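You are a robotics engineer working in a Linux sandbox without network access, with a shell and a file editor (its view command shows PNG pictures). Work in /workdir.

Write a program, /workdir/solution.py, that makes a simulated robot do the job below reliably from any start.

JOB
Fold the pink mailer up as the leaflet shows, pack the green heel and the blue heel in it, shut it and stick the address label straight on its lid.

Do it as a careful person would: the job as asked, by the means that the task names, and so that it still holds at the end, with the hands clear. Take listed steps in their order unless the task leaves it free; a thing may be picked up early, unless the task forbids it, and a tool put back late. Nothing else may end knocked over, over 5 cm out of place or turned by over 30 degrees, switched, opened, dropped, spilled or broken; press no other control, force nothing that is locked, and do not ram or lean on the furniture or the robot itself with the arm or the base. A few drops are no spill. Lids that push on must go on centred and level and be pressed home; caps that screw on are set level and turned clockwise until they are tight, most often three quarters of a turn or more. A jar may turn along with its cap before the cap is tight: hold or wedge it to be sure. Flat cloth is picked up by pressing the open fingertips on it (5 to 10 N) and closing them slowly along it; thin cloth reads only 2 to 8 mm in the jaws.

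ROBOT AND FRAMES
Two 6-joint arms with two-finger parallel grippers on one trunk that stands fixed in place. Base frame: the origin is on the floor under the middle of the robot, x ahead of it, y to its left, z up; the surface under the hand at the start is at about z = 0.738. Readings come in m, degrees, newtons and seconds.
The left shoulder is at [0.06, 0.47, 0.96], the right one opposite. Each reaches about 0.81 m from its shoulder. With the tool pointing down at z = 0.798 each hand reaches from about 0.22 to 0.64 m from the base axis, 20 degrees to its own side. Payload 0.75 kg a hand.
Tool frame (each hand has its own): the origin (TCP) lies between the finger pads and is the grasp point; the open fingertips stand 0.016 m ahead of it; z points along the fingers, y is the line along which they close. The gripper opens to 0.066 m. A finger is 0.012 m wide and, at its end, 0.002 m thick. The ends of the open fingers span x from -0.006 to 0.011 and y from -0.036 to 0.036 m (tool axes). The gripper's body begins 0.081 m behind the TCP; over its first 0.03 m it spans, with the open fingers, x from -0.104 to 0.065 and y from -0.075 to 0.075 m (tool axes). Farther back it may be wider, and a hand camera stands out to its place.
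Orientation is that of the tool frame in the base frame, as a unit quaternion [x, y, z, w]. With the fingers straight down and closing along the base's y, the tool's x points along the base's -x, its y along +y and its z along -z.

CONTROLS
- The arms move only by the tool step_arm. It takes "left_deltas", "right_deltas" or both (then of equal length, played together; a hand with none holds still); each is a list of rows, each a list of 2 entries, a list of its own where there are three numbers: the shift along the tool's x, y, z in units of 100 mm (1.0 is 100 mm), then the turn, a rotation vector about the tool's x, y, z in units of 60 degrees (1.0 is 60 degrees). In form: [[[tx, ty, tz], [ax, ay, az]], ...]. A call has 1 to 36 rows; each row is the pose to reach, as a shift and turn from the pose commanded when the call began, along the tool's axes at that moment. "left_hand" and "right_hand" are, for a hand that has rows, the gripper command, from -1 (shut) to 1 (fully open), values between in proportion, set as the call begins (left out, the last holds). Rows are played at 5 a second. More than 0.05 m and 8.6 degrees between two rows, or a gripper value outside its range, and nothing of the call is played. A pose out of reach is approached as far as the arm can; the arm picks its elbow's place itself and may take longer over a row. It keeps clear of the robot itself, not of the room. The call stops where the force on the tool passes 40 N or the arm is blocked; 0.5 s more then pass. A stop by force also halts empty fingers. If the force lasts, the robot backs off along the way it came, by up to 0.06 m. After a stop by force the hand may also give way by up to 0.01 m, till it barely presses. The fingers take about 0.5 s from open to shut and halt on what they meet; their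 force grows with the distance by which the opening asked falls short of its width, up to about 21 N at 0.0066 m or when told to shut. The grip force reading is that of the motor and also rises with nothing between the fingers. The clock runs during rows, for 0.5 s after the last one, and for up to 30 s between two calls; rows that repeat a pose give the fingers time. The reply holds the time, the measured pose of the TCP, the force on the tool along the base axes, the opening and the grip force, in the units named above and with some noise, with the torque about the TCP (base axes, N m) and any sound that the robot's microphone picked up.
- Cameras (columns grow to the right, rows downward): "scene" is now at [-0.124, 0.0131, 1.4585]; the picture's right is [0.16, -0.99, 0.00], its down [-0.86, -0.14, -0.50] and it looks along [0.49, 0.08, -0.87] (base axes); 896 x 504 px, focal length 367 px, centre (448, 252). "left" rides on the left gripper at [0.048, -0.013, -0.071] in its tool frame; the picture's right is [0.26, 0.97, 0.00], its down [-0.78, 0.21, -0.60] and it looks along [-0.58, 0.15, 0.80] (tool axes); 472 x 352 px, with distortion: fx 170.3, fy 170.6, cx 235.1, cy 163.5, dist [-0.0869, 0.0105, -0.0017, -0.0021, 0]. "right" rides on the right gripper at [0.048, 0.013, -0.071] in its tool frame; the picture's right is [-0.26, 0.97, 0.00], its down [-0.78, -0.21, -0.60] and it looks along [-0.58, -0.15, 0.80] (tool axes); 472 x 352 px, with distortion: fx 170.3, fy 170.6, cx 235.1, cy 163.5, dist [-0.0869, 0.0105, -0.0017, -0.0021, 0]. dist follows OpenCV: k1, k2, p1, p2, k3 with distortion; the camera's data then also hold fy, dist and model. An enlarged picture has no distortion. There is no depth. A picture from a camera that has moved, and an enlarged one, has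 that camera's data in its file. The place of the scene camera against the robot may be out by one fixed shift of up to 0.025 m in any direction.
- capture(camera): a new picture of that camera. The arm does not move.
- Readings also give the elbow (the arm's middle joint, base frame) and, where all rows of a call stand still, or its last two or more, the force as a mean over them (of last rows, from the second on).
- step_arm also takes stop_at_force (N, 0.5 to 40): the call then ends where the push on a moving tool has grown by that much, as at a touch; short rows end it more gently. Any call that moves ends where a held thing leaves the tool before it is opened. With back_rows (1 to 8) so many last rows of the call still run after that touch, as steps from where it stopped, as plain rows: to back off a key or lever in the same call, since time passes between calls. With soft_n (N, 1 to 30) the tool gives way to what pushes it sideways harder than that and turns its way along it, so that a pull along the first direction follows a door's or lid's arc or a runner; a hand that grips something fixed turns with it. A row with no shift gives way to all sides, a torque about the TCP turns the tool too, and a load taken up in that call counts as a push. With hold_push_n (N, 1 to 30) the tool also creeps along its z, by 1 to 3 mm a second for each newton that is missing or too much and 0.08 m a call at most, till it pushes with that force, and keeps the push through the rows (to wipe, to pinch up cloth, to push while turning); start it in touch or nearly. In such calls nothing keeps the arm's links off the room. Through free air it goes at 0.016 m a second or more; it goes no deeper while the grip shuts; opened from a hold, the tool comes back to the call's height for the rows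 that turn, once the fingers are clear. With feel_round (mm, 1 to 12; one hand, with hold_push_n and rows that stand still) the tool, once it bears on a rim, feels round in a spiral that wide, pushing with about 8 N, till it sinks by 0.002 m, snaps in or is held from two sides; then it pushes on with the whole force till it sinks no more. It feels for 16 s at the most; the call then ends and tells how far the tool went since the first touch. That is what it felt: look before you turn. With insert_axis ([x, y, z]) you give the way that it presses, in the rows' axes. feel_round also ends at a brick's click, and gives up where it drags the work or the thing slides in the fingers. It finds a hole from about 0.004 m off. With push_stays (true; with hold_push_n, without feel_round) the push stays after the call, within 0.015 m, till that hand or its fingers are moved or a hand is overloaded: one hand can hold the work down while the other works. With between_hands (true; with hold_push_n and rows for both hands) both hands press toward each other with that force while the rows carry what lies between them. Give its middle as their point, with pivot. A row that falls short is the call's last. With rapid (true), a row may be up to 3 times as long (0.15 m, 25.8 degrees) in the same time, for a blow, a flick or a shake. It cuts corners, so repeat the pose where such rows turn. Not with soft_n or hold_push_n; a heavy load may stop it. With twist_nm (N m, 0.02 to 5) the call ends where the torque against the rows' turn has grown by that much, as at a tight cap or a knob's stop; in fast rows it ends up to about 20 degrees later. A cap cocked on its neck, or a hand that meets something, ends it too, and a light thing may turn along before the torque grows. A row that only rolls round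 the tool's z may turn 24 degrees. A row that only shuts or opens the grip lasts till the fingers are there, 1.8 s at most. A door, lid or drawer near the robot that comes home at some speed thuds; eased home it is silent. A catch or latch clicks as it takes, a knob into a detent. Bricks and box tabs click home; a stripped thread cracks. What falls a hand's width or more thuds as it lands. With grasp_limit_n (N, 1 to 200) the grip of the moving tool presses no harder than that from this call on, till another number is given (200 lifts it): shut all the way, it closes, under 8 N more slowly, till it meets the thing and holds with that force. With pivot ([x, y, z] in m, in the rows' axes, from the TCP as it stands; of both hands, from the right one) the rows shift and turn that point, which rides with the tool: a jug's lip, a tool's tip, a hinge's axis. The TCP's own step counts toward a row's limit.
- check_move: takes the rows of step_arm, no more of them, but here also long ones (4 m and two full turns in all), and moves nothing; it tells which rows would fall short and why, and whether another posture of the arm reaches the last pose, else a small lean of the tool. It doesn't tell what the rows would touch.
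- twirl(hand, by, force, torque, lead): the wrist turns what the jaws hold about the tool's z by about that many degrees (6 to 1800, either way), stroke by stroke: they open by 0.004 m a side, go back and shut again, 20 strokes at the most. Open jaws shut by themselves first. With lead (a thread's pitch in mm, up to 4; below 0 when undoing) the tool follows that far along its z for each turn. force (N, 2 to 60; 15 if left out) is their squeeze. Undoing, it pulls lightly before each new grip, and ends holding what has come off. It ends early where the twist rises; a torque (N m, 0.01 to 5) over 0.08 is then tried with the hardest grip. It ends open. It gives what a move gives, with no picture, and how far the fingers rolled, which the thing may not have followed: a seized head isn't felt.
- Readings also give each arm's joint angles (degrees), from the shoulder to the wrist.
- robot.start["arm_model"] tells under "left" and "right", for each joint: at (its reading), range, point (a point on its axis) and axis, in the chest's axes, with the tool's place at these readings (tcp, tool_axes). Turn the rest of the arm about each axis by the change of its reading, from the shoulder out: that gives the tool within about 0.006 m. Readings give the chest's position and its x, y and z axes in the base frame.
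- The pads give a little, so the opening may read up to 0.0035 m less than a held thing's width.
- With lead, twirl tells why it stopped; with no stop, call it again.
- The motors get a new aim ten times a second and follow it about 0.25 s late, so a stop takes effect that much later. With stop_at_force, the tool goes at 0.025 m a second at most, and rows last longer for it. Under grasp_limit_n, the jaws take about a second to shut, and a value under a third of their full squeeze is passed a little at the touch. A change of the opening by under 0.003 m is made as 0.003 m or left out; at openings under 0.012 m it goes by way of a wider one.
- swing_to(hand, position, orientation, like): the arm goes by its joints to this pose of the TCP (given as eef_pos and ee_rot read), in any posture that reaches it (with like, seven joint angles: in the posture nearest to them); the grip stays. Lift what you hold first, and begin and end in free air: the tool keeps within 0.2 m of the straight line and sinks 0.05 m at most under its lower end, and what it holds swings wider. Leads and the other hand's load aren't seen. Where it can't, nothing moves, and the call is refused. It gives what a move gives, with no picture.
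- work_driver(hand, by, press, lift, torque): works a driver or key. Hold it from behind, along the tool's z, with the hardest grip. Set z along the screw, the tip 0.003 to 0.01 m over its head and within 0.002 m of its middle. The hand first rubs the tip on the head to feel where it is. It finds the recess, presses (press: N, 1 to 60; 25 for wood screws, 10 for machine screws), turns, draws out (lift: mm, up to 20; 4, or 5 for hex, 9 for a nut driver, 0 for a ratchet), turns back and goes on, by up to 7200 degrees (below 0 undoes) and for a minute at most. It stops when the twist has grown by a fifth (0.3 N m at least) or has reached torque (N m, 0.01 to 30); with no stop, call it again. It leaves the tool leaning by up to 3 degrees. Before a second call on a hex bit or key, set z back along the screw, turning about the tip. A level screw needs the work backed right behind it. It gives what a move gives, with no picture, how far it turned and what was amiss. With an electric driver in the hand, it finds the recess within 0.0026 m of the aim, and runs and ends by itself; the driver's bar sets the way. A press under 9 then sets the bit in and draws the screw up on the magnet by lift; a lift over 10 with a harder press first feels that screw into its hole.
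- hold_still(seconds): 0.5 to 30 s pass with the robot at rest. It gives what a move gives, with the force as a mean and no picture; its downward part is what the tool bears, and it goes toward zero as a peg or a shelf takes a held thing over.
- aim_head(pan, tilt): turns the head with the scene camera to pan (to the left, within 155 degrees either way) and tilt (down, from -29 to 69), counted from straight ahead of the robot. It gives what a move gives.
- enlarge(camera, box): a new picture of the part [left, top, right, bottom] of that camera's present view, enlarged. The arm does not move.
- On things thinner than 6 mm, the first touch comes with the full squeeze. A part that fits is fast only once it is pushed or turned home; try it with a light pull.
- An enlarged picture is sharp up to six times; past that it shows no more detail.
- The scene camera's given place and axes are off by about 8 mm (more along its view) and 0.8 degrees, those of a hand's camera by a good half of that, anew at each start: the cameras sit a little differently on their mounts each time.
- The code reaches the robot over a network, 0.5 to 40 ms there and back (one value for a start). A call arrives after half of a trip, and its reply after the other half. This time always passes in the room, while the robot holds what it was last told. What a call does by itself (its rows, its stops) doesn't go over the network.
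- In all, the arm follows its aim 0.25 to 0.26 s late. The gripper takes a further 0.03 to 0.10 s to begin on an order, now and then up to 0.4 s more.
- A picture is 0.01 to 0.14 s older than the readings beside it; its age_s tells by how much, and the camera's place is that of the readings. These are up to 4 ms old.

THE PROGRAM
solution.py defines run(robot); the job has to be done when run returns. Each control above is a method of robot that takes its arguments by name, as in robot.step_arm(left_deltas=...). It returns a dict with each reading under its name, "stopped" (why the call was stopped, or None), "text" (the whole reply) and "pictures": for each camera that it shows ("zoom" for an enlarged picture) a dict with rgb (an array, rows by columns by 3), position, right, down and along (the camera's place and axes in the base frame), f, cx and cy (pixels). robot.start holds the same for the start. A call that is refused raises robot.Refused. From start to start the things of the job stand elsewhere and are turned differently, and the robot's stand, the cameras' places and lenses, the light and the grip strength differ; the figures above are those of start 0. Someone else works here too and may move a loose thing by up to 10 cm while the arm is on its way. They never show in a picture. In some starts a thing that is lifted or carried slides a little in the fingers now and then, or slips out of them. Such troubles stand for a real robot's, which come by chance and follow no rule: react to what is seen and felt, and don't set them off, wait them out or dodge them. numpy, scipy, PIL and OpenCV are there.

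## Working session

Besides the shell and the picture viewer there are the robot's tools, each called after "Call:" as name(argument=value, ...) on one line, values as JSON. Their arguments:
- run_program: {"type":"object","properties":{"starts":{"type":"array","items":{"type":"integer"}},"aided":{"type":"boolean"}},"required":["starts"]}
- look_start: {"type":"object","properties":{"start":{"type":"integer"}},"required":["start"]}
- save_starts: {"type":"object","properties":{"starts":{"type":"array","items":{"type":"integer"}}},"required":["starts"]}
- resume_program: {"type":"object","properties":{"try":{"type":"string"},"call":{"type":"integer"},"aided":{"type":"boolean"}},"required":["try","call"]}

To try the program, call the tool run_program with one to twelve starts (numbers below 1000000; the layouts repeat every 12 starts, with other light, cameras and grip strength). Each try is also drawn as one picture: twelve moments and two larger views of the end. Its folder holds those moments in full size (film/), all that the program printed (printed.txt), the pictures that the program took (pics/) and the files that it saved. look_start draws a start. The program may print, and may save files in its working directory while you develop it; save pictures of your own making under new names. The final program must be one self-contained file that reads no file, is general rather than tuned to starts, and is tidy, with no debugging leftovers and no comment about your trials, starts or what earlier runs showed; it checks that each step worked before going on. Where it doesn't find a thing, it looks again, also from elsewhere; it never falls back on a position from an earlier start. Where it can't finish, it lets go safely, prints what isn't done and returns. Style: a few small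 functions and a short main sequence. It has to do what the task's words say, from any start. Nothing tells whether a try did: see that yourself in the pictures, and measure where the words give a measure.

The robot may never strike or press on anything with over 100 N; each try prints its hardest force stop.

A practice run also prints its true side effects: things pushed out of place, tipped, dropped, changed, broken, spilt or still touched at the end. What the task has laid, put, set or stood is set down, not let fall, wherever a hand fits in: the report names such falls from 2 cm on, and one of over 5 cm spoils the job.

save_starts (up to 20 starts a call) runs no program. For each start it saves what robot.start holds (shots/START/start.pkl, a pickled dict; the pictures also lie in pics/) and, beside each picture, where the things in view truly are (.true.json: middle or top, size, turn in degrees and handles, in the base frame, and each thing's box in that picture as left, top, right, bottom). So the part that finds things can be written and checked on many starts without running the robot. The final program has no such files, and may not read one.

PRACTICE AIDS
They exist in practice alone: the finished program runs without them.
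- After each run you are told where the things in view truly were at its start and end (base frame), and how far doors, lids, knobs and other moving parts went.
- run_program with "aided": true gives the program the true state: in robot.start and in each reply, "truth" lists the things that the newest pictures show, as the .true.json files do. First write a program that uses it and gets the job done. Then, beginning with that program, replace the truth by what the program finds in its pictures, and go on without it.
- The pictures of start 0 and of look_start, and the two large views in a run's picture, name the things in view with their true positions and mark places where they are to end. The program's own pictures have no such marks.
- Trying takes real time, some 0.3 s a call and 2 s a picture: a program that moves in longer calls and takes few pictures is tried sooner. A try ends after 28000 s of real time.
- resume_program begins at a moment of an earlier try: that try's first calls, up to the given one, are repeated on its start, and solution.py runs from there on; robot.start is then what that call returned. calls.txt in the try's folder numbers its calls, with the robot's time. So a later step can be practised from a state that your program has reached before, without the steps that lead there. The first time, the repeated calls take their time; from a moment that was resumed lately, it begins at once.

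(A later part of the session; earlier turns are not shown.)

Call:
run_program(starts=[36,37,38,39,40,41,42,43,44,45,46,47], aided=true)

```text
start 36: the program ran to its end; ended at 843 s after 473 calls; force stops 2, the hardest at 41 N; side effects: none; picture: runs/095_start36/film.png
truly, at the start (base frame, m): pink mailer middle [0.304, 0.075, 0.739], turned -66.0 degrees; green heel middle [0.401, 0.393, 0.747], turned 170.0 degrees; pink mailer inside top [0.308, 0.076, 0.741], turned -66.0 degrees; blue heel middle [0.52, 0.429, 0.747], turned -83.0 degrees; address label middle [0.539, -0.195, 0.813], turned -77.0 degrees; pink mailer right front ear middle [0.272, -0.058, 0.739], turned to -0.0 degrees (shut 90.0, open 0.0); pink mailer right outer wall middle [0.352, -0.034, 0.739], turned to -0.0 degrees (shut 90.0, open 0.0); pink mailer front wall middle [0.227, 0.041, 0.739], turned to 0.0 degrees (shut 90.0, open 0.0); pink mailer right wall top middle [0.366, -0.065, 0.739], turned to 0.0 degrees (shut 90.0, open 0.0); pink mailer left lid wing middle [0.418, 0.233, 0.739], turned to 0.0 degrees (shut 90.0, open 0.0); pink mailer left back ear middle [0.336, 0.208, 0.739], turned to 0.0 degrees (shut 90.0, open 0.0); pink mailer right inner wall middle [0.38, -0.096, 0.739], turned to 0.0 degrees (shut 90.0, open 0.0); pink mailer right back ear middle [0.424, 0.009, 0.739], turned to 0.0 degrees (shut 90.0, open 0.0); pink mailer left inner wall middle [0.229, 0.245, 0.739], turned to 0.0 degrees (shut 90.0, open 0.0); pink mailer back wall middle [0.382, 0.109, 0.739], turned to -0.0 degrees (shut 90.0, open 0.0); pink mailer left wall top middle [0.243, 0.214, 0.739], turned to 0.0 degrees (shut 90.0, open 0.0)
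truly, at the end (base frame, m): pink mailer middle [0.34, 0.123, 0.739], turned -90.0 degrees; green heel middle [0.363, 0.501, 0.747], turned -178.0 degrees; pink mailer inside top [0.344, 0.123, 0.741], turned -90.0 degrees; blue heel middle [0.52, 0.429, 0.747], turned -83.0 degrees; address label middle [0.539, -0.195, 0.813], turned -77.0 degrees; pink mailer right inner wall middle [0.341, 0.018, 0.818], turned to 2.5 degrees (shut 90.0, open 0.0); pink mailer right wall top middle [0.341, -0.001, 0.79], turned to 70.1 degrees (shut 90.0, open 0.0); pink mailer right lid wing middle [0.408, 0.024, 0.852], turned to 1.4 degrees (shut 90.0, open 0.0); pink mailer left lid wing middle [0.408, 0.223, 0.852], turned to 0.1 degrees (shut 90.0, open 0.0); pink mailer left inner wall middle [0.339, 0.309, 0.741], turned to 0.7 degrees (shut 90.0, open 0.0); pink mailer right outer wall middle [0.341, 0.016, 0.763], turned to 52.2 degrees (shut 90.0, open 0.0); pink mailer left front ear middle [0.306, 0.207, 0.771], turned to 90.8 degrees (shut 90.0, open 0.0); pink mailer left wall top middle [0.339, 0.276, 0.74], turned to 0.9 degrees (shut 90.0, open 0.0); pink mailer right front ear middle [0.307, 0.038, 0.771], turned to 90.9 degrees (shut 90.0, open 0.0); pink mailer right back ear middle [0.375, 0.038, 0.771], turned to 89.2 degrees (shut 90.0, open 0.0); pink mailer left outer wall middle [0.339, 0.242, 0.739], turned to 0.4 degrees (shut 90.0, open 0.0)
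truly, parts that move: pink mailer right front ear turns from 90 (shut) to 0 (open) degrees: -0 at the start, -27.8 to 172 on the way, 90.9 at the end; pink mailer right outer wall turns from 90 (shut) to 0 (open) degrees: -0 at the start, -1.2 to 91.9 on the way, 52.2 at the end; pink mailer front wall turns from 90 (shut) to 0 (open) degrees: 0 at the start, 0 to 148.7 on the way, 85.5 at the end; pink mailer right wall top turns from 90 (shut) to 0 (open) degrees: 0 at the start, -0.4 to 133.4 on the way, 70.1 at the end; pink mailer left lid wing turns from 90 (shut) to 0 (open) degrees: 0 at the start, 0 to 0.1 on the way, 0.1 at the end; pink mailer left back ear turns from 90 (shut) to 0 (open) degrees: 0 at the start, -20.2 to 160 on the way, 81.5 at the end; pink mailer right inner wall turns from 90 (shut) to 0 (open) degrees: 0 at the start, -49 to 111.6 on the way, 2.5 at the end; pink mailer right back ear turns from 90 (shut) to 0 (open) degrees: 0 at the start, -20.2 to 158.7 on the way, 89.2 at the end

start 37: the program ran to its end; ended at 1150 s after 641 calls; force stops 0; side effects: none; picture: runs/095_start37/film.png
truly, at the start (base frame, m): pink mailer middle [0.28, 0.078, 0.738], turned -79.0 degrees; green heel middle [0.448, 0.291, 0.746], turned 17.0 degrees; pink mailer inside top [0.284, 0.079, 0.739], turned -79.0 degrees; blue heel middle [0.368, 0.299, 0.746], turned -74.0 degrees; address label middle [0.425, -0.22, 0.812], turned -77.0 degrees; pink mailer right outer wall middle [0.302, -0.039, 0.738], turned to -0.0 degrees (shut 90.0, open 0.0); pink mailer right wall top middle [0.309, -0.072, 0.738], turned to 0.0 degrees (shut 90.0, open 0.0); pink mailer right inner wall middle [0.315, -0.105, 0.738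], turned to 0.0 degrees (shut 90.0, open 0.0); pink mailer right front ear middle [0.219, -0.044, 0.738], turned to -0.0 degrees (shut 90.0, open 0.0); pink mailer left lid wing middle [0.426, 0.207, 0.738], turned to 0.0 degrees (shut 90.0, open 0.0); pink mailer right back ear middle [0.382, -0.013, 0.738], turned to 0.0 degrees (shut 90.0, open 0.0); pink mailer left back ear middle [0.342, 0.2, 0.738], turned to 0.0 degrees (shut 90.0, open 0.0); pink mailer front wall middle [0.197, 0.063, 0.738], turned to 0.0 degrees (shut 90.0, open 0.0); pink mailer back wall middle [0.363, 0.094, 0.738], turned to -0.0 degrees (shut 90.0, open 0.0); pink mailer left inner wall middle [0.245, 0.261, 0.738], turned to 0.0 degrees (shut 90.0, open 0.0); pink mailer left wall top middle [0.252, 0.228, 0.738], turned to 0.0 degrees (shut 90.0, open 0.0)
truly, at the end (base frame, m): pink mailer middle [0.416, 0.077, 0.738], turned -91.0 degrees; green heel middle [0.404, 0.05, 0.749], turned -3.0 degrees; pink mailer inside top [0.42, 0.077, 0.739], turned -91.0 degrees; blue heel middle [0.409, 0.111, 0.749], turned 179.0 degrees; address label middle [0.414, 0.062, 0.798], turned -92.0 degrees; pink mailer left wall top middle [0.418, 0.162, 0.799], turned to 91.7 degrees (shut 90.0, open 0.0); pink mailer right wall top middle [0.414, -0.008, 0.799], turned to 87.1 degrees (shut 90.0, open 0.0); pink mailer right front ear middle [0.383, -0.007, 0.767], turned to 89.5 degrees (shut 90.0, open 0.0); pink mailer left outer wall middle [0.418, 0.165, 0.769], turned to 89.6 degrees (shut 90.0, open 0.0); pink mailer left front ear middle [0.387, 0.163, 0.767], turned to 89.5 degrees (shut 90.0, open 0.0); pink mailer left lid wing middle [0.419, 0.154, 0.774], turned to 89.0 degrees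 (shut 90.0, open 0.0); pink mailer right outer wall middle [0.413, -0.012, 0.769], turned to 89.6 degrees (shut 90.0, open 0.0); pink mailer left inner wall middle [0.418, 0.158, 0.769], turned to 87.6 degrees (shut 90.0, open 0.0); pink mailer right lid wing middle [0.415, -0.001, 0.774], turned to 87.8 degrees (shut 90.0, open 0.0); pink mailer right inner wall middle [0.414, -0.005, 0.769], turned to 93.3 degrees (shut 90.0, open 0.0); pink mailer left back ear middle [0.447, 0.161, 0.767], turned to 89.5 degrees (shut 90.0, open 0.0)
truly, parts that move: pink mailer right outer wall turns from 90 (shut) to 0 (open) degrees: -0 at the start, -2.8 to 90.7 on the way, 89.6 at the end; pink mailer right wall top turns from 90 (shut) to 0 (open) degrees: 0 at the start, -0.4 to 89.4 on the way, 87.1 at the end; pink mailer right inner wall turns from 90 (shut) to 0 (open) degrees: 0 at the start, 0 to 109.1 on the way, 93.3 at the end; pink mailer right front ear turns from 90 (shut) to 0 (open) degrees: -0 at the start, -29.6 to 172 on the way, 89.5 at the end; pink mailer left lid wing turns from 90 (shut) to 0 (open) degrees: 0 at the start, -0.7 to 94.3 on the way, 89 at the end; pink mailer right back ear turns from 90 (shut) to 0 (open) degrees: 0 at the start, -26.3 to 156.9 on the way, 89.5 at the end; pink mailer left back ear turns from 90 (shut) to 0 (open) degrees: 0 at the start, -26.3 to 159.7 on the way, 89.5 at the end; pink mailer front wall turns from 90 (shut) to 0 (open) degrees: 0 at the start, 0 to 149.4 on the way, 89.4 at the end

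start 38: the program ran to its end; ended at 1151 s after 635 calls; force stops 0; side effects: none; picture: runs/095_start38/film.png
truly, at the start (base frame, m): pink mailer middle [0.23, 0.229, 0.745], turned -90.0 degrees; green heel middle [0.47, 0.399, 0.753], turned 98.0 degrees; pink mailer inside top [0.234, 0.229, 0.746], turned -90.0 degrees; blue heel middle [0.392, 0.496, 0.753], turned 47.0 degrees; address label middle [0.418, -0.128, 0.819], turned -87.0 degrees; pink mailer right inner wall middle [0.229, 0.042, 0.745], turned to 0.0 degrees (shut 90.0, open 0.0); pink mailer right wall top middle [0.229, 0.076, 0.745], turned to 0.0 degrees (shut 90.0, open 0.0); pink mailer right back ear middle [0.313, 0.119, 0.745], turned to 0.0 degrees (shut 90.0, open 0.0); pink mailer right outer wall middle [0.23, 0.11, 0.745], turned to -0.0 degrees (shut 90.0, open 0.0); pink mailer right lid wing middle [0.398, 0.128, 0.745], turned to 0.0 degrees (shut 90.0, open 0.0); pink mailer left lid wing middle [0.399, 0.327, 0.745], turned to 0.0 degrees (shut 90.0, open 0.0); pink mailer left back ear middle [0.314, 0.337, 0.745], turned to 0.0 degrees (shut 90.0, open 0.0); pink mailer right front ear middle [0.147, 0.12, 0.745], turned to -0.0 degrees (shut 90.0, open 0.0); pink mailer left inner wall middle [0.232, 0.415, 0.745], turned to 0.0 degrees (shut 90.0, open 0.0); pink mailer left wall top middle [0.231, 0.381, 0.745], turned to 0.0 degrees (shut 90.0, open 0.0); pink mailer back wall middle [0.315, 0.228, 0.745], turned to -0.0 degrees (shut 90.0, open 0.0)
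truly, at the end (base frame, m): pink mailer middle [0.409, 0.08, 0.745], turned -95.0 degrees; green heel middle [0.4, 0.053, 0.756], turned -2.0 degrees; pink mailer inside top [0.413, 0.08, 0.746], turned -95.0 degrees; blue heel middle [0.406, 0.113, 0.756], turned -5.0 degrees; address label middle [0.408, 0.066, 0.806], turned -95.0 degrees; pink mailer left wall top middle [0.416, 0.165, 0.806], turned to 89.9 degrees (shut 90.0, open 0.0); pink mailer right wall top middle [0.401, -0.005, 0.806], turned to 88.1 degrees (shut 90.0, open 0.0); pink mailer right front ear middle [0.371, -0.002, 0.774], turned to 89.5 degrees (shut 90.0, open 0.0); pink mailer left outer wall middle [0.417, 0.168, 0.776], turned to 89.5 degrees (shut 90.0, open 0.0); pink mailer left front ear middle [0.386, 0.167, 0.774], turned to 89.5 degrees (shut 90.0, open 0.0); pink mailer left lid wing middle [0.417, 0.157, 0.781], turned to 89.0 degrees (shut 90.0, open 0.0); pink mailer left inner wall middle [0.416, 0.161, 0.776], turned to 89.4 degrees (shut 90.0, open 0.0); pink mailer right outer wall middle [0.401, -0.008, 0.776], turned to 89.6 degrees (shut 90.0, open 0.0); label feeder middle [0.463, -0.128, 0.781], turned -85.0 degrees; pink mailer right inner wall middle [0.401, -0.001, 0.776], turned to 91.8 degrees (shut 90.0, open 0.0); pink mailer right lid wing middle [0.403, 0.002, 0.781], turned to 88.4 degrees (shut 90.0, open 0.0)
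truly, parts that move: pink mailer right inner wall turns from 90 (shut) to 0 (open) degrees: 0 at the start, 0 to 110.6 on the way, 91.8 at the end; pink mailer right wall top turns from 90 (shut) to 0 (open) degrees: 0 at the start, -0.4 to 96.8 on the way, 88.1 at the end; pink mailer right back ear turns from 90 (shut) to 0 (open) degrees: 0 at the start, -31.4 to 157.2 on the way, 89.5 at the end; pink mailer right outer wall turns from 90 (shut) to 0 (open) degrees: -0 at the start, -4.5 to 90.5 on the way, 89.6 at the end; pink mailer right lid wing turns from 90 (shut) to 0 (open) degrees: 0 at the start, -0.4 to 94.6 on the way, 88.4 at the end; pink mailer left lid wing turns from 90 (shut) to 0 (open) degrees: 0 at the start, 0 to 95.4 on the way, 89 at the end; pink mailer left back ear turns from 90 (shut) to 0 (open) degrees: 0 at the start, -31.4 to 159.7 on the way, 89.5 at the end; pink mailer right front ear turns from 90 (shut) to 0 (open) degrees: -0 at the start, -31.1 to 172 on the way, 89.5 at the end

start 39: the program ran to its end; ended at 1194 s after 628 calls; force stops 2, the hardest at 40 N; side effects: none; picture: runs/095_start39/film.png
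truly, at the start (base frame, m): pink mailer middle [0.337, 0.037, 0.745], turned -104.0 degrees; green heel middle [0.36, 0.385, 0.753], turned -7.0 degrees; pink mailer inside top [0.341, 0.036, 0.747], turned -104.0 degrees; blue heel middle [0.531, 0.244, 0.753], turned 15.0 degrees; address label middle [0.428, -0.192, 0.819], turned -121.0 degrees; pink mailer right outer wall middle [0.308, -0.078, 0.745], turned to -0.0 degrees (shut 90.0, open 0.0); pink mailer right back ear middle [0.391, -0.089, 0.745], turned to 0.0 degrees (shut 90.0, open 0.0); pink mailer right wall top middle [0.3, -0.111, 0.745], turned to 0.0 degrees (shut 90.0, open 0.0); pink mailer right inner wall middle [0.292, -0.143, 0.745], turned to 0.0 degrees (shut 90.0, open 0.0); pink mailer right front ear middle [0.23, -0.048, 0.745], turned to -0.0 degrees (shut 90.0, open 0.0); label feeder middle [0.469, -0.217, 0.781], turned -121.0 degrees; pink mailer back wall middle [0.419, 0.016, 0.745], turned to -0.0 degrees (shut 90.0, open 0.0); pink mailer right lid wing middle [0.476, -0.1, 0.745], turned to 0.0 degrees (shut 90.0, open 0.0); pink mailer left inner wall middle [0.383, 0.218, 0.745], turned to 0.0 degrees (shut 90.0, open 0.0); pink mailer left wall top middle [0.375, 0.185, 0.745], turned to 0.0 degrees (shut 90.0, open 0.0); pink mailer left outer wall middle [0.367, 0.153, 0.745], turned to -0.0 degrees (shut 90.0, open 0.0)
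truly, at the end (base frame, m): pink mailer middle [0.43, 0.069, 0.745], turned -23.0 degrees; green heel middle [0.491, 0.071, 0.756], turned -113.0 degrees; pink mailer inside top [0.431, 0.073, 0.747], turned -23.0 degrees; blue heel middle [0.438, 0.094, 0.756], turned 113.0 degrees; address label middle [0.428, -0.192, 0.819], turned -121.0 degrees; pink mailer tuck flap middle [0.424, 0.056, 0.898], turned to 73.4 degrees (shut 90.0, open 0.0); label feeder middle [0.469, -0.217, 0.781], turned -121.0 degrees; pink mailer right lid wing middle [0.522, 0.05, 0.848], turned to 45.3 degrees (shut 90.0, open 0.0); pink mailer lid middle [0.443, 0.1, 0.854], turned to 25.5 degrees (shut 90.0, open 0.0); pink mailer right wall top middle [0.508, 0.036, 0.806], turned to 94.2 degrees (shut 90.0, open 0.0); pink mailer right front ear middle [0.496, 0.008, 0.775], turned to 89.5 degrees (shut 90.0, open 0.0); pink mailer back wall middle [0.451, 0.12, 0.776], turned to 89.0 degrees (shut 90.0, open 0.0); pink mailer front wall middle [0.408, 0.02, 0.775], turned to 89.4 degrees (shut 90.0, open 0.0); pink mailer left lid wing middle [0.353, 0.122, 0.847], turned to 50.2 degrees (shut 90.0, open 0.0); pink mailer right outer wall middle [0.511, 0.035, 0.776], turned to 89.6 degrees (shut 90.0, open 0.0); pink mailer right inner wall middle [0.505, 0.037, 0.776], turned to 85.1 degrees (shut 90.0, open 0.0)
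truly, parts that move: pink mailer right outer wall turns from 90 (shut) to 0 (open) degrees: -0 at the start, -0.6 to 90.5 on the way, 89.6 at the end; pink mailer right back ear turns from 90 (shut) to 0 (open) degrees: 0 at the start, -28.6 to 156.6 on the way, 89.5 at the end; pink mailer right wall top turns from 90 (shut) to 0 (open) degrees: 0 at the start, -0.4 to 94.2 on the way, 94.2 at the end; pink mailer right inner wall turns from 90 (shut) to 0 (open) degrees: 0 at the start, 0 to 110.9 on the way, 85.1 at the end; pink mailer right front ear turns from 90 (shut) to 0 (open) degrees: -0 at the start, -29.8 to 172 on the way, 89.5 at the end; pink mailer back wall turns from 90 (shut) to 0 (open) degrees: -0 at the start, -0 to 148.7 on the way, 89 at the end; pink mailer right lid wing turns from 90 (shut) to 0 (open) degrees: 0 at the start, 0 to 95.8 on the way, 45.3 at the end; pink mailer left inner wall turns from 90 (shut) to 0 (open) degrees: 0 at the start, 0 to 108.8 on the way, 85.4 at the end

start 40: the program ran to its end; ended at 1121 s after 622 calls; force stops 0; side effects: none; picture: runs/095_start40/film.png
truly, at the start (base frame, m): pink mailer middle [0.317, 0.14, 0.74], turned -85.0 degrees; green heel middle [0.278, 0.424, 0.748], turned -126.0 degrees; pink mailer inside top [0.321, 0.14, 0.741], turned -85.0 degrees; blue heel middle [0.441, 0.366, 0.748], turned -170.0 degrees; address label middle [0.427, -0.138, 0.814], turned -90.0 degrees; pink mailer right outer wall middle [0.328, 0.022, 0.74], turned to -0.0 degrees (shut 90.0, open 0.0); pink mailer right front ear middle [0.244, 0.025, 0.74], turned to -0.0 degrees (shut 90.0, open 0.0); pink mailer right wall top middle [0.331, -0.012, 0.74],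 turned to 0.0 degrees (shut 90.0, open 0.0); pink mailer right inner wall middle [0.334, -0.045, 0.74], turned to 0.0 degrees (shut 90.0, open 0.0); pink mailer right back ear middle [0.41, 0.039, 0.74], turned to 0.0 degrees (shut 90.0, open 0.0); pink mailer front wall middle [0.234, 0.133, 0.74], turned to 0.0 degrees (shut 90.0, open 0.0); pink mailer left inner wall middle [0.301, 0.326, 0.74], turned to 0.0 degrees (shut 90.0, open 0.0); pink mailer left wall top middle [0.304, 0.292, 0.74], turned to 0.0 degrees (shut 90.0, open 0.0); pink mailer left back ear middle [0.391, 0.256, 0.74], turned to 0.0 degrees (shut 90.0, open 0.0); pink mailer left outer wall middle [0.307, 0.259, 0.74], turned to -0.0 degrees (shut 90.0, open 0.0); pink mailer back wall middle [0.402, 0.147, 0.74], turned to -0.0 degrees (shut 90.0, open 0.0)
truly, at the end (base frame, m): pink mailer middle [0.395, 0.074, 0.74], turned -94.0 degrees; green heel middle [0.384, 0.047, 0.751], turned 176.0 degrees; pink mailer inside top [0.399, 0.074, 0.741], turned -94.0 degrees; blue heel middle [0.385, 0.107, 0.751], turned -4.0 degrees; address label middle [0.396, 0.059, 0.801], turned -94.0 degrees; pink mailer left wall top middle [0.401, 0.159, 0.801], turned to 89.3 degrees (shut 90.0, open 0.0); pink mailer right wall top middle [0.389, -0.011, 0.801], turned to 88.6 degrees (shut 90.0, open 0.0); pink mailer left outer wall middle [0.401, 0.163, 0.771], turned to 89.5 degrees (shut 90.0, open 0.0); pink mailer right outer wall middle [0.389, -0.014, 0.771], turned to 89.6 degrees (shut 90.0, open 0.0); pink mailer left front ear middle [0.37, 0.161, 0.769], turned to 89.5 degrees (shut 90.0, open 0.0); pink mailer left lid wing middle [0.401, 0.151, 0.776], turned to 89.0 degrees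 (shut 90.0, open 0.0); pink mailer left inner wall middle [0.4, 0.155, 0.771], turned to 90.0 degrees (shut 90.0, open 0.0); pink mailer right lid wing middle [0.39, -0.003, 0.776], turned to 87.8 degrees (shut 90.0, open 0.0); pink mailer right inner wall middle [0.389, -0.008, 0.771], turned to 91.9 degrees (shut 90.0, open 0.0); pink mailer left back ear middle [0.43, 0.157, 0.769], turned to 89.5 degrees (shut 90.0, open 0.0); pink mailer right back ear middle [0.418, -0.013, 0.769], turned to 89.5 degrees (shut 90.0, open 0.0)
truly, parts that move: pink mailer right outer wall turns from 90 (shut) to 0 (open) degrees: -0 at the start, -0.5 to 90.7 on the way, 89.6 at the end; pink mailer right front ear turns from 90 (shut) to 0 (open) degrees: -0 at the start, -34.5 to 172 on the way, 89.5 at the end; pink mailer right wall top turns from 90 (shut) to 0 (open) degrees: 0 at the start, -0.4 to 91.5 on the way, 88.6 at the end; pink mailer right inner wall turns from 90 (shut) to 0 (open) degrees: 0 at the start, 0 to 111.2 on the way, 91.9 at the end; pink mailer right back ear turns from 90 (shut) to 0 (open) degrees: 0 at the start, -24.1 to 158.8 on the way, 89.5 at the end; pink mailer front wall turns from 90 (shut) to 0 (open) degrees: 0 at the start, 0 to 150.6 on the way, 89.4 at the end; pink mailer left inner wall turns from 90 (shut) to 0 (open) degrees: 0 at the start, 0 to 108.6 on the way, 90 at the end; pink mailer left wall top turns from 90 (shut) to 0 (open) degrees: 0 at the start, -0.4 to 99.6 on the way, 89.3 at the end

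start 41: the program ran to its end; ended at 1175 s after 648 calls; force stops 0; side effects: none; picture: runs/095_start41/film.png
truly, at the start (base frame, m): pink mailer middle [0.318, 0.194, 0.74], turned -78.0 degrees; green heel middle [0.323, 0.47, 0.748], turned -149.0 degrees; pink mailer inside top [0.322, 0.195, 0.741], turned -78.0 degrees; blue heel middle [0.469, 0.424, 0.748], turned -29.0 degrees; address label middle [0.445, -0.222, 0.814], turned -82.0 degrees; pink mailer right inner wall middle [0.356, 0.012, 0.74], turned to 0.0 degrees (shut 90.0, open 0.0); pink mailer right wall top middle [0.349, 0.044, 0.74], turned to 0.0 degrees (shut 90.0, open 0.0); pink mailer right front ear middle [0.259, 0.07, 0.74], turned to -0.0 degrees (shut 90.0, open 0.0); pink mailer right outer wall middle [0.343, 0.077, 0.74], turned to -0.0 degrees (shut 90.0, open 0.0); pink mailer left inner wall middle [0.28, 0.376, 0.74], turned to 0.0 degrees (shut 90.0, open 0.0); pink mailer right back ear middle [0.422, 0.104, 0.74], turned to 0.0 degrees (shut 90.0, open 0.0); pink mailer left wall top middle [0.287, 0.343, 0.74], turned to 0.0 degrees (shut 90.0, open 0.0); pink mailer front wall middle [0.236, 0.177, 0.74], turned to 0.0 degrees (shut 90.0, open 0.0); pink mailer left back ear middle [0.377, 0.317, 0.74], turned to 0.0 degrees (shut 90.0, open 0.0); pink mailer left outer wall middle [0.294, 0.31, 0.74], turned to -0.0 degrees (shut 90.0, open 0.0); pink mailer left lid wing middle [0.462, 0.325, 0.74], turned to 0.0 degrees (shut 90.0, open 0.0)
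truly, at the end (base frame, m): pink mailer middle [0.411, 0.084, 0.74], turned -96.0 degrees; green heel middle [0.403, 0.059, 0.751], turned 175.0 degrees; pink mailer inside top [0.415, 0.083, 0.741], turned -96.0 degrees; blue heel middle [0.408, 0.12, 0.751], turned 173.0 degrees; address label middle [0.433, -0.224, 0.814], turned -84.0 degrees; pink mailer left wall top middle [0.421, 0.168, 0.801], turned to 91.7 degrees (shut 90.0, open 0.0); large bare heel middle [0.369, -0.351, 0.749], turned -75.0 degrees; pink mailer left outer wall middle [0.421, 0.172, 0.771], turned to 89.6 degrees (shut 90.0, open 0.0); pink mailer left front ear middle [0.39, 0.172, 0.769], turned to 89.5 degrees (shut 90.0, open 0.0); pink mailer left lid wing middle [0.421, 0.16, 0.776], turned to 89.0 degrees (shut 90.0, open 0.0); pink mailer left inner wall middle [0.42, 0.165, 0.771], turned to 87.6 degrees (shut 90.0, open 0.0); long divider middle [0.38, -0.426, 0.755], turned 0.0 degrees; pink mailer left back ear middle [0.45, 0.165, 0.768], turned to 89.5 degrees (shut 90.0, open 0.0); medium bare heel middle [0.264, -0.351, 0.748], turned 70.0 degrees; small bare heel middle [0.474, -0.35, 0.746], turned -120.0 degrees; label feeder middle [0.481, -0.219, 0.776], turned -84.0 degrees
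truly, parts that move: pink mailer right inner wall turns from 90 (shut) to 0 (open) degrees: 0 at the start, 0 to 111.7 on the way, 92.8 at the end; pink mailer right wall top turns from 90 (shut) to 0 (open) degrees: 0 at the start, -0.4 to 91.7 on the way, 86.5 at the end; pink mailer right front ear turns from 90 (shut) to 0 (open) degrees: -0 at the start, -29 to 172 on the way, 89.5 at the end; pink mailer right outer wall turns from 90 (shut) to 0 (open) degrees: -0 at the start, -0.5 to 90.6 on the way, 89.6 at the end; pink mailer left inner wall turns from 90 (shut) to 0 (open) degrees: 0 at the start, 0 to 108.4 on the way, 87.6 at the end; pink mailer right back ear turns from 90 (shut) to 0 (open) degrees: 0 at the start, -26.2 to 158.8 on the way, 89.5 at the end; pink mailer left wall top turns from 90 (shut) to 0 (open) degrees: 0 at the start, -0.4 to 99.5 on the way, 91.7 at the end; pink mailer front wall turns from 90 (shut) to 0 (open) degrees: 0 at the start, 0 to 149.2 on the way, 89.3 at the end

start 42: the program ran to its end; ended at 1228 s after 701 calls; force stops 1, the hardest at 40 N; side effects: none; picture: runs/095_start42/film.png
truly, at the start (base frame, m): pink mailer middle [0.338, 0.098, 0.74], turned -59.0 degrees; green heel middle [0.276, 0.383, 0.748], turned 11.0 degrees; pink mailer inside top [0.342, 0.1, 0.741], turned -59.0 degrees; blue heel middle [0.436, 0.388, 0.748], turned 112.0 degrees; address label middle [0.458, -0.162, 0.814], turned -107.0 degrees; pink mailer left lid wing middle [0.431, 0.27, 0.74], turned to 0.0 degrees (shut 90.0, open 0.0); pink mailer left back ear middle [0.353, 0.234, 0.74], turned to 0.0 degrees (shut 90.0, open 0.0); pink mailer front wall middle [0.266, 0.055,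 0.74], turned to 0.0 degrees (shut 90.0, open 0.0); pink mailer right front ear middle [0.323, -0.038, 0.74], turned to -0.0 degrees (shut 90.0, open 0.0); pink mailer right outer wall middle [0.4, -0.004, 0.74], turned to -0.0 degrees (shut 90.0, open 0.0); pink mailer lid middle [0.482, 0.185, 0.74], turned to -0.0 degrees (shut 90.0, open 0.0); pink mailer left inner wall middle [0.242, 0.258, 0.74], turned to 0.0 degrees (shut 90.0, open 0.0); pink mailer right wall top middle [0.417, -0.033, 0.74], turned to 0.0 degrees (shut 90.0, open 0.0); pink mailer left wall top middle [0.259, 0.229, 0.74], turned to 0.0 degrees (shut 90.0, open 0.0); pink mailer tuck flap middle [0.549, 0.226, 0.74], turned to -0.0 degrees (shut 90.0, open 0.0); pink mailer left outer wall middle [0.277, 0.2, 0.74], turned to -0.0 degrees (shut 90.0, open 0.0)
truly, at the end (base frame, m): pink mailer middle [0.412, 0.079, 0.74], turned -91.0 degrees; green heel middle [0.405, 0.053, 0.751], turned 0.0 degrees; pink mailer inside top [0.416, 0.079, 0.741], turned -91.0 degrees; blue heel middle [0.407, 0.113, 0.751], turned -1.0 degrees; address label middle [0.411, 0.065, 0.801], turned -91.0 degrees; pink mailer left wall top middle [0.413, 0.164, 0.801], turned to 92.5 degrees (shut 90.0, open 0.0); pink mailer right wall top middle [0.411, -0.006, 0.801], turned to 87.3 degrees (shut 90.0, open 0.0); pink mailer right front ear middle [0.381, -0.006, 0.769], turned to 89.5 degrees (shut 90.0, open 0.0); pink mailer left outer wall middle [0.413, 0.168, 0.771], turned to 89.6 degrees (shut 90.0, open 0.0); pink mailer left lid wing middle [0.414, 0.156, 0.776], turned to 89.0 degrees (shut 90.0, open 0.0); pink mailer left front ear middle [0.383, 0.165, 0.769], turned to 89.5 degrees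 (shut 90.0, open 0.0); pink mailer left inner wall middle [0.413, 0.16, 0.771], turned to 86.8 degrees (shut 90.0, open 0.0); pink mailer right outer wall middle [0.411, -0.009, 0.771], turned to 89.5 degrees (shut 90.0, open 0.0); pink mailer left back ear middle [0.443, 0.164, 0.769], turned to 89.5 degrees (shut 90.0, open 0.0); pink mailer right inner wall middle [0.411, -0.002, 0.771], turned to 92.1 degrees (shut 90.0, open 0.0); pink mailer right lid wing middle [0.412, 0.002, 0.776], turned to 89.0 degrees (shut 90.0, open 0.0)
truly, parts that move: pink mailer left lid wing turns from 90 (shut) to 0 (open) degrees: 0 at the start, 0 to 95.9 on the way, 89 at the end; pink mailer left back ear turns from 90 (shut) to 0 (open) degrees: 0 at the start, -22.9 to 162.2 on the way, 89.5 at the end; pink mailer front wall turns from 90 (shut) to 0 (open) degrees: 0 at the start, -0.5 to 146.8 on the way, 89.4 at the end; pink mailer right front ear turns from 90 (shut) to 0 (open) degrees: -0 at the start, -23.2 to 169.5 on the way, 89.5 at the end; pink mailer right outer wall turns from 90 (shut) to 0 (open) degrees: -0 at the start, -37.4 to 90.5 on the way, 89.5 at the end; pink mailer lid turns from 90 (shut) to 0 (open) degrees: -0 at the start, -8.3 to 91.5 on the way, 91.5 at the end; pink mailer left inner wall turns from 90 (shut) to 0 (open) degrees: 0 at the start, 0 to 110.9 on the way, 86.8 at the end; pink mailer right wall top turns from 90 (shut) to 0 (open) degrees: 0 at the start, 0 to 94.7 on the way, 87.3 at the end

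start 43: the program ran to its end; ended at 1201 s after 668 calls; force stops 0; side effects: none; picture: runs/095_start43/film.png
truly, at the start (base frame, m): pink mailer middle [0.235, 0.121, 0.735], turned -78.0 degrees; green heel middle [0.437, 0.334, 0.743], turned 168.0 degrees; pink mailer inside top [0.239, 0.121, 0.737], turned -78.0 degrees; blue heel middle [0.333, 0.338, 0.743], turned -107.0 degrees; address label middle [0.353, -0.206, 0.809], turned -87.0 degrees; pink mailer right outer wall middle [0.261, 0.004, 0.735], turned to -0.0 degrees (shut 90.0, open 0.0); pink mailer right wall top middle [0.268, -0.029, 0.735], turned to 0.0 degrees (shut 90.0, open 0.0); pink mailer right back ear middle [0.34, 0.032, 0.735], turned to 0.0 degrees (shut 90.0, open 0.0); pink mailer right inner wall middle [0.275, -0.061, 0.735], turned to 0.0 degrees (shut 90.0, open 0.0); pink mailer right front ear middle [0.177, -0.003, 0.735], turned to -0.0 degrees (shut 90.0, open 0.0); pink mailer back wall middle [0.318, 0.139, 0.735], turned to -0.0 degrees (shut 90.0, open 0.0); pink mailer right lid wing middle [0.42, 0.059, 0.735], turned to 0.0 degrees (shut 90.0, open 0.0); pink mailer front wall middle [0.153, 0.103, 0.735], turned to -0.0 degrees (shut 90.0, open 0.0); pink mailer lid middle [0.399, 0.156, 0.735], turned to -0.0 degrees (shut 90.0, open 0.0); label feeder middle [0.401, -0.203, 0.771], turned -87.0 degrees; pink mailer left lid wing middle [0.378, 0.253, 0.735], turned to 0.0 degrees (shut 90.0, open 0.0)
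truly, at the end (base frame, m): green heel middle [0.398, 0.059, 0.746], turned -1.0 degrees; pink mailer inside top [0.414, 0.084, 0.737], turned -92.0 degrees; blue heel middle [0.404, 0.117, 0.746], turned 179.0 degrees; address label middle [0.412, 0.071, 0.796], turned -91.0 degrees; label feeder middle [0.4, -0.203, 0.771], turned -87.0 degrees; pink mailer left wall top middle [0.413, 0.17, 0.796], turned to 87.6 degrees (shut 90.0, open 0.0); pink mailer right wall top middle [0.407, -0.001, 0.797], turned to 86.9 degrees (shut 90.0, open 0.0); pink mailer right front ear middle [0.377, 0.0, 0.765], turned to 89.5 degrees (shut 90.0, open 0.0); pink mailer left outer wall middle [0.413, 0.173, 0.766], turned to 89.5 degrees (shut 90.0, open 0.0); pink mailer left front ear middle [0.382, 0.171, 0.765], turned to 89.5 degrees (shut 90.0, open 0.0); pink mailer right outer wall middle [0.407, -0.004, 0.766], turned to 89.6 degrees (shut 90.0, open 0.0); pink mailer left lid wing middle [0.414, 0.162, 0.772], turned to 89.0 degrees (shut 90.0, open 0.0); pink mailer left inner wall middle [0.413, 0.166, 0.767], turned to 91.7 degrees (shut 90.0, open 0.0); pink mailer right inner wall middle [0.408, 0.003, 0.767], turned to 93.5 degrees (shut 90.0, open 0.0); pink mailer right lid wing middle [0.409, 0.007, 0.772], turned to 87.9 degrees (shut 90.0, open 0.0); pink mailer left back ear middle [0.442, 0.169, 0.764], turned to 89.5 degrees (shut 90.0, open 0.0)
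truly, parts that move: pink mailer right outer wall turns from 90 (shut) to 0 (open) degrees: -0 at the start, -0.9 to 90.5 on the way, 89.6 at the end; pink mailer right wall top turns from 90 (shut) to 0 (open) degrees: 0 at the start, -0.4 to 88.9 on the way, 86.9 at the end; pink mailer right back ear turns from 90 (shut) to 0 (open) degrees: 0 at the start, -23.4 to 155.4 on the way, 89.5 at the end; pink mailer right inner wall turns from 90 (shut) to 0 (open) degrees: 0 at the start, 0 to 111.2 on the way, 93.5 at the end; pink mailer right front ear turns from 90 (shut) to 0 (open) degrees: -0 at the start, -27.4 to 172 on the way, 89.5 at the end; pink mailer back wall turns from 90 (shut) to 0 (open) degrees: -0 at the start, -0 to 146.5 on the way, 91 at the end; pink mailer right lid wing turns from 90 (shut) to 0 (open) degrees: 0 at the start, -0.2 to 95.4 on the way, 87.9 at the end; pink mailer front wall turns from 90 (shut) to 0 (open) degrees: -0 at the start, -0 to 148.3 on the way, 89.4 at the end

start 44: the program ran to its end; ended at 1092 s after 603 calls; force stops 0; side effects: none; picture: runs/095_start44/film.png
truly, at the start (base frame, m): pink mailer middle [0.306, 0.218, 0.738], turned -85.0 degrees; green heel middle [0.341, 0.497, 0.746], turned -90.0 degrees; pink mailer inside top [0.31, 0.218, 0.739], turned -85.0 degrees; blue heel middle [0.249, 0.503, 0.746], turned -23.0 degrees; address label middle [0.41, -0.137, 0.812], turned -108.0 degrees; pink mailer right inner wall middle [0.323, 0.033, 0.738], turned to 0.0 degrees (shut 90.0, open 0.0); pink mailer right wall top middle [0.32, 0.066, 0.738], turned to 0.0 degrees (shut 90.0, open 0.0); pink mailer right outer wall middle [0.317, 0.099, 0.738],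 turned to -0.0 degrees (shut 90.0, open 0.0); pink mailer right front ear middle [0.233, 0.102, 0.738], turned to -0.0 degrees (shut 90.0, open 0.0); pink mailer right back ear middle [0.399, 0.117, 0.738], turned to 0.0 degrees (shut 90.0, open 0.0); pink mailer front wall middle [0.222, 0.21, 0.738], turned to 0.0 degrees (shut 90.0, open 0.0); label feeder middle [0.455, -0.152, 0.774], turned -108.0 degrees; pink mailer right lid wing middle [0.482, 0.135, 0.738], turned to 0.0 degrees (shut 90.0, open 0.0); pink mailer back wall middle [0.39, 0.226, 0.738], turned to -0.0 degrees (shut 90.0, open 0.0); pink mailer left inner wall middle [0.289, 0.403, 0.738], turned to 0.0 degrees (shut 90.0, open 0.0); pink mailer left wall top middle [0.292, 0.37, 0.738], turned to 0.0 degrees (shut 90.0, open 0.0)
truly, at the end (base frame, m): pink mailer middle [0.414, 0.082, 0.738], turned -92.0 degrees; green heel middle [0.404, 0.056, 0.749], turned 180.0 degrees; pink mailer inside top [0.418, 0.082, 0.739], turned -92.0 degrees; blue heel middle [0.408, 0.116, 0.749], turned 178.0 degrees; address label middle [0.411, 0.065, 0.798], turned -94.0 degrees; pink mailer left wall top middle [0.416, 0.167, 0.799], turned to 88.2 degrees (shut 90.0, open 0.0); pink mailer right wall top middle [0.412, -0.004, 0.799], turned to 88.6 degrees (shut 90.0, open 0.0); label feeder middle [0.455, -0.152, 0.774], turned -108.0 degrees; pink mailer right front ear middle [0.381, -0.003, 0.767], turned to 89.5 degrees (shut 90.0, open 0.0); pink mailer left outer wall middle [0.416, 0.17, 0.768], turned to 89.5 degrees (shut 90.0, open 0.0); pink mailer left front ear middle [0.386, 0.168, 0.767], turned to 89.5 degrees (shut 90.0, open 0.0); pink mailer left lid wing middle [0.417,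 0.159, 0.774], turned to 89.0 degrees (shut 90.0, open 0.0); pink mailer left inner wall middle [0.416, 0.163, 0.769], turned to 91.1 degrees (shut 90.0, open 0.0); pink mailer right outer wall middle [0.412, -0.007, 0.768], turned to 89.5 degrees (shut 90.0, open 0.0); pink mailer left back ear middle [0.446, 0.166, 0.766], turned to 89.5 degrees (shut 90.0, open 0.0); pink mailer right lid wing middle [0.413, 0.004, 0.774], turned to 89.0 degrees (shut 90.0, open 0.0)
truly, parts that move: pink mailer right inner wall turns from 90 (shut) to 0 (open) degrees: 0 at the start, 0 to 110.9 on the way, 90.7 at the end; pink mailer right wall top turns from 90 (shut) to 0 (open) degrees: 0 at the start, -0.4 to 90.5 on the way, 88.6 at the end; pink mailer right outer wall turns from 90 (shut) to 0 (open) degrees: -0 at the start, -0.6 to 90.6 on the way, 89.5 at the end; pink mailer right front ear turns from 90 (shut) to 0 (open) degrees: -0 at the start, -27.9 to 172 on the way, 89.5 at the end; pink mailer right back ear turns from 90 (shut) to 0 (open) degrees: 0 at the start, -24.9 to 157.3 on the way, 89.5 at the end; pink mailer front wall turns from 90 (shut) to 0 (open) degrees: 0 at the start, 0 to 148.8 on the way, 89.4 at the end; pink mailer right lid wing turns from 90 (shut) to 0 (open) degrees: 0 at the start, 0 to 95.6 on the way, 89 at the end; pink mailer back wall turns from 90 (shut) to 0 (open) degrees: -0 at the start, -0 to 147.1 on the way, 91 at the end

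start 45: the program ran to its end; ended at 1171 s after 657 calls; force stops 0; side effects: none; picture: runs/095_start45/film.png
truly, at the start (base frame, m): pink mailer middle [0.273, 0.095, 0.748], turned -54.0 degrees; green heel middle [0.329, 0.494, 0.756], turned 84.0 degrees; pink mailer inside top [0.276, 0.098, 0.749], turned -54.0 degrees; blue heel middle [0.386, 0.374, 0.756], turned 122.0 degrees; address label middle [0.488, -0.182, 0.822], turned -100.0 degrees; pink mailer right outer wall middle [0.343, -0.001, 0.748], turned to -0.0 degrees (shut 90.0, open 0.0); pink mailer right front ear middle [0.27, -0.041, 0.748], turned to -0.0 degrees (shut 90.0, open 0.0); pink mailer front wall middle [0.205, 0.046, 0.748], turned to 0.0 degrees (shut 90.0, open 0.0); pink mailer right wall top middle [0.363, -0.028, 0.748], turned to 0.0 degrees (shut 90.0, open 0.0); pink mailer right back ear middle [0.404, 0.056, 0.748], turned to 0.0 degrees (shut 90.0, open 0.0); pink mailer right inner wall middle [0.382, -0.055, 0.748], turned to 0.0 degrees (shut 90.0, open 0.0); pink mailer back wall middle [0.342, 0.145, 0.748], turned to -0.0 degrees (shut 90.0, open 0.0); pink mailer left outer wall middle [0.203, 0.192, 0.748], turned to -0.0 degrees (shut 90.0, open 0.0); pink mailer right lid wing middle [0.467, 0.114, 0.748], turned to 0.0 degrees (shut 90.0, open 0.0); pink mailer lid middle [0.409, 0.194, 0.748], turned to -0.0 degrees (shut 90.0, open 0.0); pink mailer left back ear middle [0.276, 0.232, 0.748], turned to 0.0 degrees (shut 90.0, open 0.0)
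truly, at the end (base frame, m): pink mailer middle [0.411, 0.085, 0.748], turned -92.0 degrees; green heel middle [0.406, 0.058, 0.759], turned -3.0 degrees; pink mailer inside top [0.415, 0.085, 0.749], turned -92.0 degrees; blue heel middle [0.411, 0.117, 0.759], turned -3.0 degrees; address label middle [0.413, 0.069, 0.808], turned -94.0 degrees; pink mailer left wall top middle [0.415, 0.17, 0.809], turned to 87.8 degrees (shut 90.0, open 0.0); pink mailer right wall top middle [0.407, 0.0, 0.809], turned to 87.1 degrees (shut 90.0, open 0.0); pink mailer left outer wall middle [0.415, 0.173, 0.779], turned to 89.5 degrees (shut 90.0, open 0.0); pink mailer right front ear middle [0.377, 0.001, 0.777], turned to 89.5 degrees (shut 90.0, open 0.0); pink mailer left front ear middle [0.384, 0.171, 0.777], turned to 89.5 degrees (shut 90.0, open 0.0); pink mailer left lid wing middle [0.416, 0.162, 0.784], turned to 89.0 degrees (shut 90.0, open 0.0); pink mailer left inner wall middle [0.415, 0.166, 0.779], turned to 91.5 degrees (shut 90.0, open 0.0); pink mailer left back ear middle [0.445, 0.169, 0.776], turned to 89.5 degrees (shut 90.0, open 0.0); pink mailer right outer wall middle [0.407, -0.004, 0.779], turned to 89.5 degrees (shut 90.0, open 0.0); pink mailer right inner wall middle [0.408, 0.004, 0.779], turned to 92.2 degrees (shut 90.0, open 0.0); pink mailer right lid wing middle [0.409, 0.007, 0.784], turned to 89.0 degrees (shut 90.0, open 0.0)
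truly, parts that move: pink mailer right outer wall turns from 90 (shut) to 0 (open) degrees: -0 at the start, -27.6 to 90.5 on the way, 89.5 at the end; pink mailer right front ear turns from 90 (shut) to 0 (open) degrees: -0 at the start, -29.4 to 172 on the way, 89.5 at the end; pink mailer front wall turns from 90 (shut) to 0 (open) degrees: 0 at the start, -5.5 to 149.3 on the way, 89.4 at the end; pink mailer right wall top turns from 90 (shut) to 0 (open) degrees: 0 at the start, -0.1 to 95.1 on the way, 87.1 at the end; pink mailer right back ear turns from 90 (shut) to 0 (open) degrees: 0 at the start, -25.6 to 161.1 on the way, 89.5 at the end; pink mailer right inner wall turns from 90 (shut) to 0 (open) degrees: 0 at the start, -0.1 to 109.9 on the way, 92.2 at the end; pink mailer back wall turns from 90 (shut) to 0 (open) degrees: -0 at the start, -0 to 147.3 on the way, 91 at the end; pink mailer left outer wall turns from 90 (shut) to 0 (open) degrees: -0 at the start, -1.9 to 90.5 on the way, 89.5 at the end

start 46: the program ran to its end; ended at 1158 s after 634 calls; force stops 0; side effects: none; picture: runs/095_start46/film.png
truly, at the start (base frame, m): pink mailer middle [0.302, 0.197, 0.744], turned -91.0 degrees; green heel middle [0.371, 0.496, 0.752], turned 30.0 degrees; pink mailer inside top [0.306, 0.197, 0.746], turned -91.0 degrees; blue heel middle [0.416, 0.33, 0.754], turned 69.0 degrees; address label middle [0.493, -0.153, 0.818], turned -60.0 degrees; pink mailer right inner wall middle [0.298, 0.011, 0.744], turned to 0.0 degrees (shut 90.0, open 0.0); pink mailer right wall top middle [0.299, 0.044, 0.744], turned to 0.0 degrees (shut 90.0, open 0.0); pink mailer right outer wall middle [0.299, 0.078, 0.744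], turned to -0.0 degrees (shut 90.0, open 0.0); pink mailer right front ear middle [0.216, 0.09, 0.744], turned to -0.0 degrees (shut 90.0, open 0.0); pink mailer right back ear middle [0.383, 0.087, 0.744], turned to 0.0 degrees (shut 90.0, open 0.0); pink mailer left inner wall middle [0.305, 0.383, 0.744], turned to 0.0 degrees (shut 90.0, open 0.0); pink mailer left wall top middle [0.305, 0.35, 0.744], turned to -0.0 degrees (shut 90.0, open 0.0); pink mailer left back ear middle [0.387, 0.304, 0.744], turned to -0.0 degrees (shut 90.0, open 0.0); pink mailer left outer wall middle [0.304, 0.316, 0.744], turned to -0.0 degrees (shut 90.0, open 0.0); pink mailer left lid wing middle [0.471, 0.293, 0.744], turned to 0.0 degrees (shut 90.0, open 0.0); pink mailer front wall middle [0.217, 0.199, 0.744], turned to -0.0 degrees (shut 90.0, open 0.0)
truly, at the end (base frame, m): pink mailer middle [0.355, 0.096, 0.744], turned -89.0 degrees; green heel middle [0.35, 0.057, 0.755], turned -179.0 degrees; pink mailer inside top [0.359, 0.096, 0.746], turned -89.0 degrees; blue heel middle [0.348, 0.131, 0.755], turned -5.0 degrees; address label middle [0.493, -0.153, 0.818], turned -60.0 degrees; pink mailer left wall top middle [0.354, 0.181, 0.805], turned to 91.7 degrees (shut 90.0, open 0.0); pink mailer left lid wing middle [0.349, 0.173, 0.803], turned to 88.5 degrees (shut 90.0, open 0.0); pink mailer left back ear middle [0.384, 0.181, 0.773], turned to 89.5 degrees (shut 90.0, open 0.0); pink mailer left outer wall middle [0.354, 0.184, 0.775], turned to 89.6 degrees (shut 90.0, open 0.0); pink mailer left inner wall middle [0.354, 0.177, 0.775], turned to 87.6 degrees (shut 90.0, open 0.0); pink mailer right wall top middle [0.357, 0.011, 0.805], turned to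 88.7 degrees (shut 90.0, open 0.0); pink mailer right lid wing middle [0.352, 0.018, 0.803], turned to 88.5 degrees (shut 90.0, open 0.0); pink mailer right outer wall middle [0.357, 0.007, 0.775], turned to 89.6 degrees (shut 90.0, open 0.0); pink mailer right inner wall middle [0.357, 0.014, 0.775], turned to 90.6 degrees (shut 90.0, open 0.0); pink mailer lid middle [0.359, 0.096, 0.824], turned to 68.0 degrees (shut 90.0, open 0.0); pink mailer right back ear middle [0.386, 0.011, 0.773], turned to 89.5 degrees (shut 90.0, open 0.0)
truly, parts that move: pink mailer right inner wall turns from 90 (shut) to 0 (open) degrees: 0 at the start, -0.5 to 111 on the way, 90.6 at the end; pink mailer right wall top turns from 90 (shut) to 0 (open) degrees: 0 at the start, -0.1 to 97.8 on the way, 88.7 at the end; pink mailer right outer wall turns from 90 (shut) to 0 (open) degrees: -0 at the start, -32.6 to 90.5 on the way, 89.6 at the end; pink mailer right front ear turns from 90 (shut) to 0 (open) degrees: -0 at the start, -28.2 to 172 on the way, 89.5 at the end; pink mailer right back ear turns from 90 (shut) to 0 (open) degrees: 0 at the start, -25.4 to 163.2 on the way, 89.5 at the end; pink mailer left inner wall turns from 90 (shut) to 0 (open) degrees: 0 at the start, 0 to 102 on the way, 87.6 at the end; pink mailer left wall top turns from 90 (shut) to 0 (open) degrees: -0 at the start, -0.4 to 99.5 on the way, 91.7 at the end; pink mailer left back ear turns from 90 (shut) to 0 (open) degrees: -0 at the start, -25.4 to 161 on the way, 89.5 at the end

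start 47: the program ran to its end; ended at 1135 s after 630 calls; force stops 0; side effects: none; picture: runs/095_start47/film.png
truly, at the start (base frame, m): pink mailer middle [0.337, 0.186, 0.733], turned -118.0 degrees; green heel middle [0.36, 0.471, 0.741], turned 0.0 degrees; pink mailer inside top [0.34, 0.185, 0.735], turned -118.0 degrees; blue heel middle [0.436, 0.503, 0.741], turned 100.0 degrees; address label middle [0.439, -0.143, 0.807], turned -79.0 degrees; pink mailer right inner wall middle [0.249, 0.022, 0.733], turned to 0.0 degrees (shut 90.0, open 0.0); pink mailer right wall top middle [0.264, 0.052, 0.733], turned to 0.0 degrees (shut 90.0, open 0.0); pink mailer right outer wall middle [0.28, 0.082, 0.733], turned to -0.0 degrees (shut 90.0, open 0.0); pink mailer right back ear middle [0.358, 0.051, 0.733], turned to 0.0 degrees (shut 90.0, open 0.0); pink mailer right front ear middle [0.212, 0.13, 0.733], turned to -0.0 degrees (shut 90.0, open 0.0); pink mailer right lid wing middle [0.437, 0.02, 0.733], turned to 0.0 degrees (shut 90.0, open 0.0); pink mailer back wall middle [0.411, 0.146, 0.733], turned to -0.0 degrees (shut 90.0, open 0.0); pink mailer front wall middle [0.262, 0.226, 0.733], turned to 0.0 degrees (shut 90.0, open 0.0); label feeder middle [0.486, -0.134, 0.769], turned -79.0 degrees; pink mailer lid middle [0.484, 0.107, 0.733], turned to -0.0 degrees (shut 90.0, open 0.0); pink mailer left front ear middle [0.315, 0.322, 0.733], turned to -0.0 degrees (shut 90.0, open 0.0)
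truly, at the end (base frame, m): pink mailer middle [0.409, 0.082, 0.733], turned -91.0 degrees; green heel middle [0.404, 0.056, 0.744], turned -179.0 degrees; pink mailer inside top [0.413, 0.081, 0.735], turned -91.0 degrees; blue heel middle [0.403, 0.114, 0.744], turned 1.0 degrees; address label middle [0.408, 0.069, 0.794], turned -92.0 degrees; pink mailer left wall top middle [0.411, 0.167, 0.794], turned to 87.9 degrees (shut 90.0, open 0.0); pink mailer right wall top middle [0.407, -0.004, 0.794], turned to 86.8 degrees (shut 90.0, open 0.0); pink mailer right front ear middle [0.377, -0.003, 0.763], turned to 89.5 degrees (shut 90.0, open 0.0); pink mailer left outer wall middle [0.411, 0.17, 0.764], turned to 89.5 degrees (shut 90.0, open 0.0); pink mailer left lid wing middle [0.412, 0.159, 0.77], turned to 89.0 degrees (shut 90.0, open 0.0); pink mailer left inner wall middle [0.411, 0.163, 0.764], turned to 91.5 degrees (shut 90.0, open 0.0); pink mailer left front ear middle [0.38, 0.167, 0.763], turned to 89.5 degrees (shut 90.0, open 0.0); pink mailer right outer wall middle [0.407, -0.007, 0.764], turned to 89.6 degrees (shut 90.0, open 0.0); pink mailer left back ear middle [0.44, 0.166, 0.762], turned to 89.5 degrees (shut 90.0, open 0.0); pink mailer right inner wall middle [0.407, 0.0, 0.765], turned to 92.6 degrees (shut 90.0, open 0.0); pink mailer right lid wing middle [0.409, 0.004, 0.769], turned to 88.9 degrees (shut 90.0, open 0.0)
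truly, parts that move: pink mailer right inner wall turns from 90 (shut) to 0 (open) degrees: 0 at the start, 0 to 109.8 on the way, 92.6 at the end; pink mailer right wall top turns from 90 (shut) to 0 (open) degrees: 0 at the start, -0.4 to 89.1 on the way, 86.8 at the end; pink mailer right outer wall turns from 90 (shut) to 0 (open) degrees: -0 at the start, -0.6 to 90.5 on the way, 89.6 at the end; pink mailer right back ear turns from 90 (shut) to 0 (open) degrees: 0 at the start, -22.7 to 157.1 on the way, 89.5 at the end; pink mailer right front ear turns from 90 (shut) to 0 (open) degrees: -0 at the start, -28.5 to 172 on the way, 89.5 at the end; pink mailer right lid wing turns from 90 (shut) to 0 (open) degrees: 0 at the start, 0 to 96.9 on the way, 88.9 at the end; pink mailer back wall turns from 90 (shut) to 0 (open) degrees: -0 at the start, -0 to 146.1 on the way, 91 at the end; pink mailer front wall turns from 90 (shut) to 0 (open) degrees: 0 at the start, 0 to 149 on the way, 89.4 at the end
```

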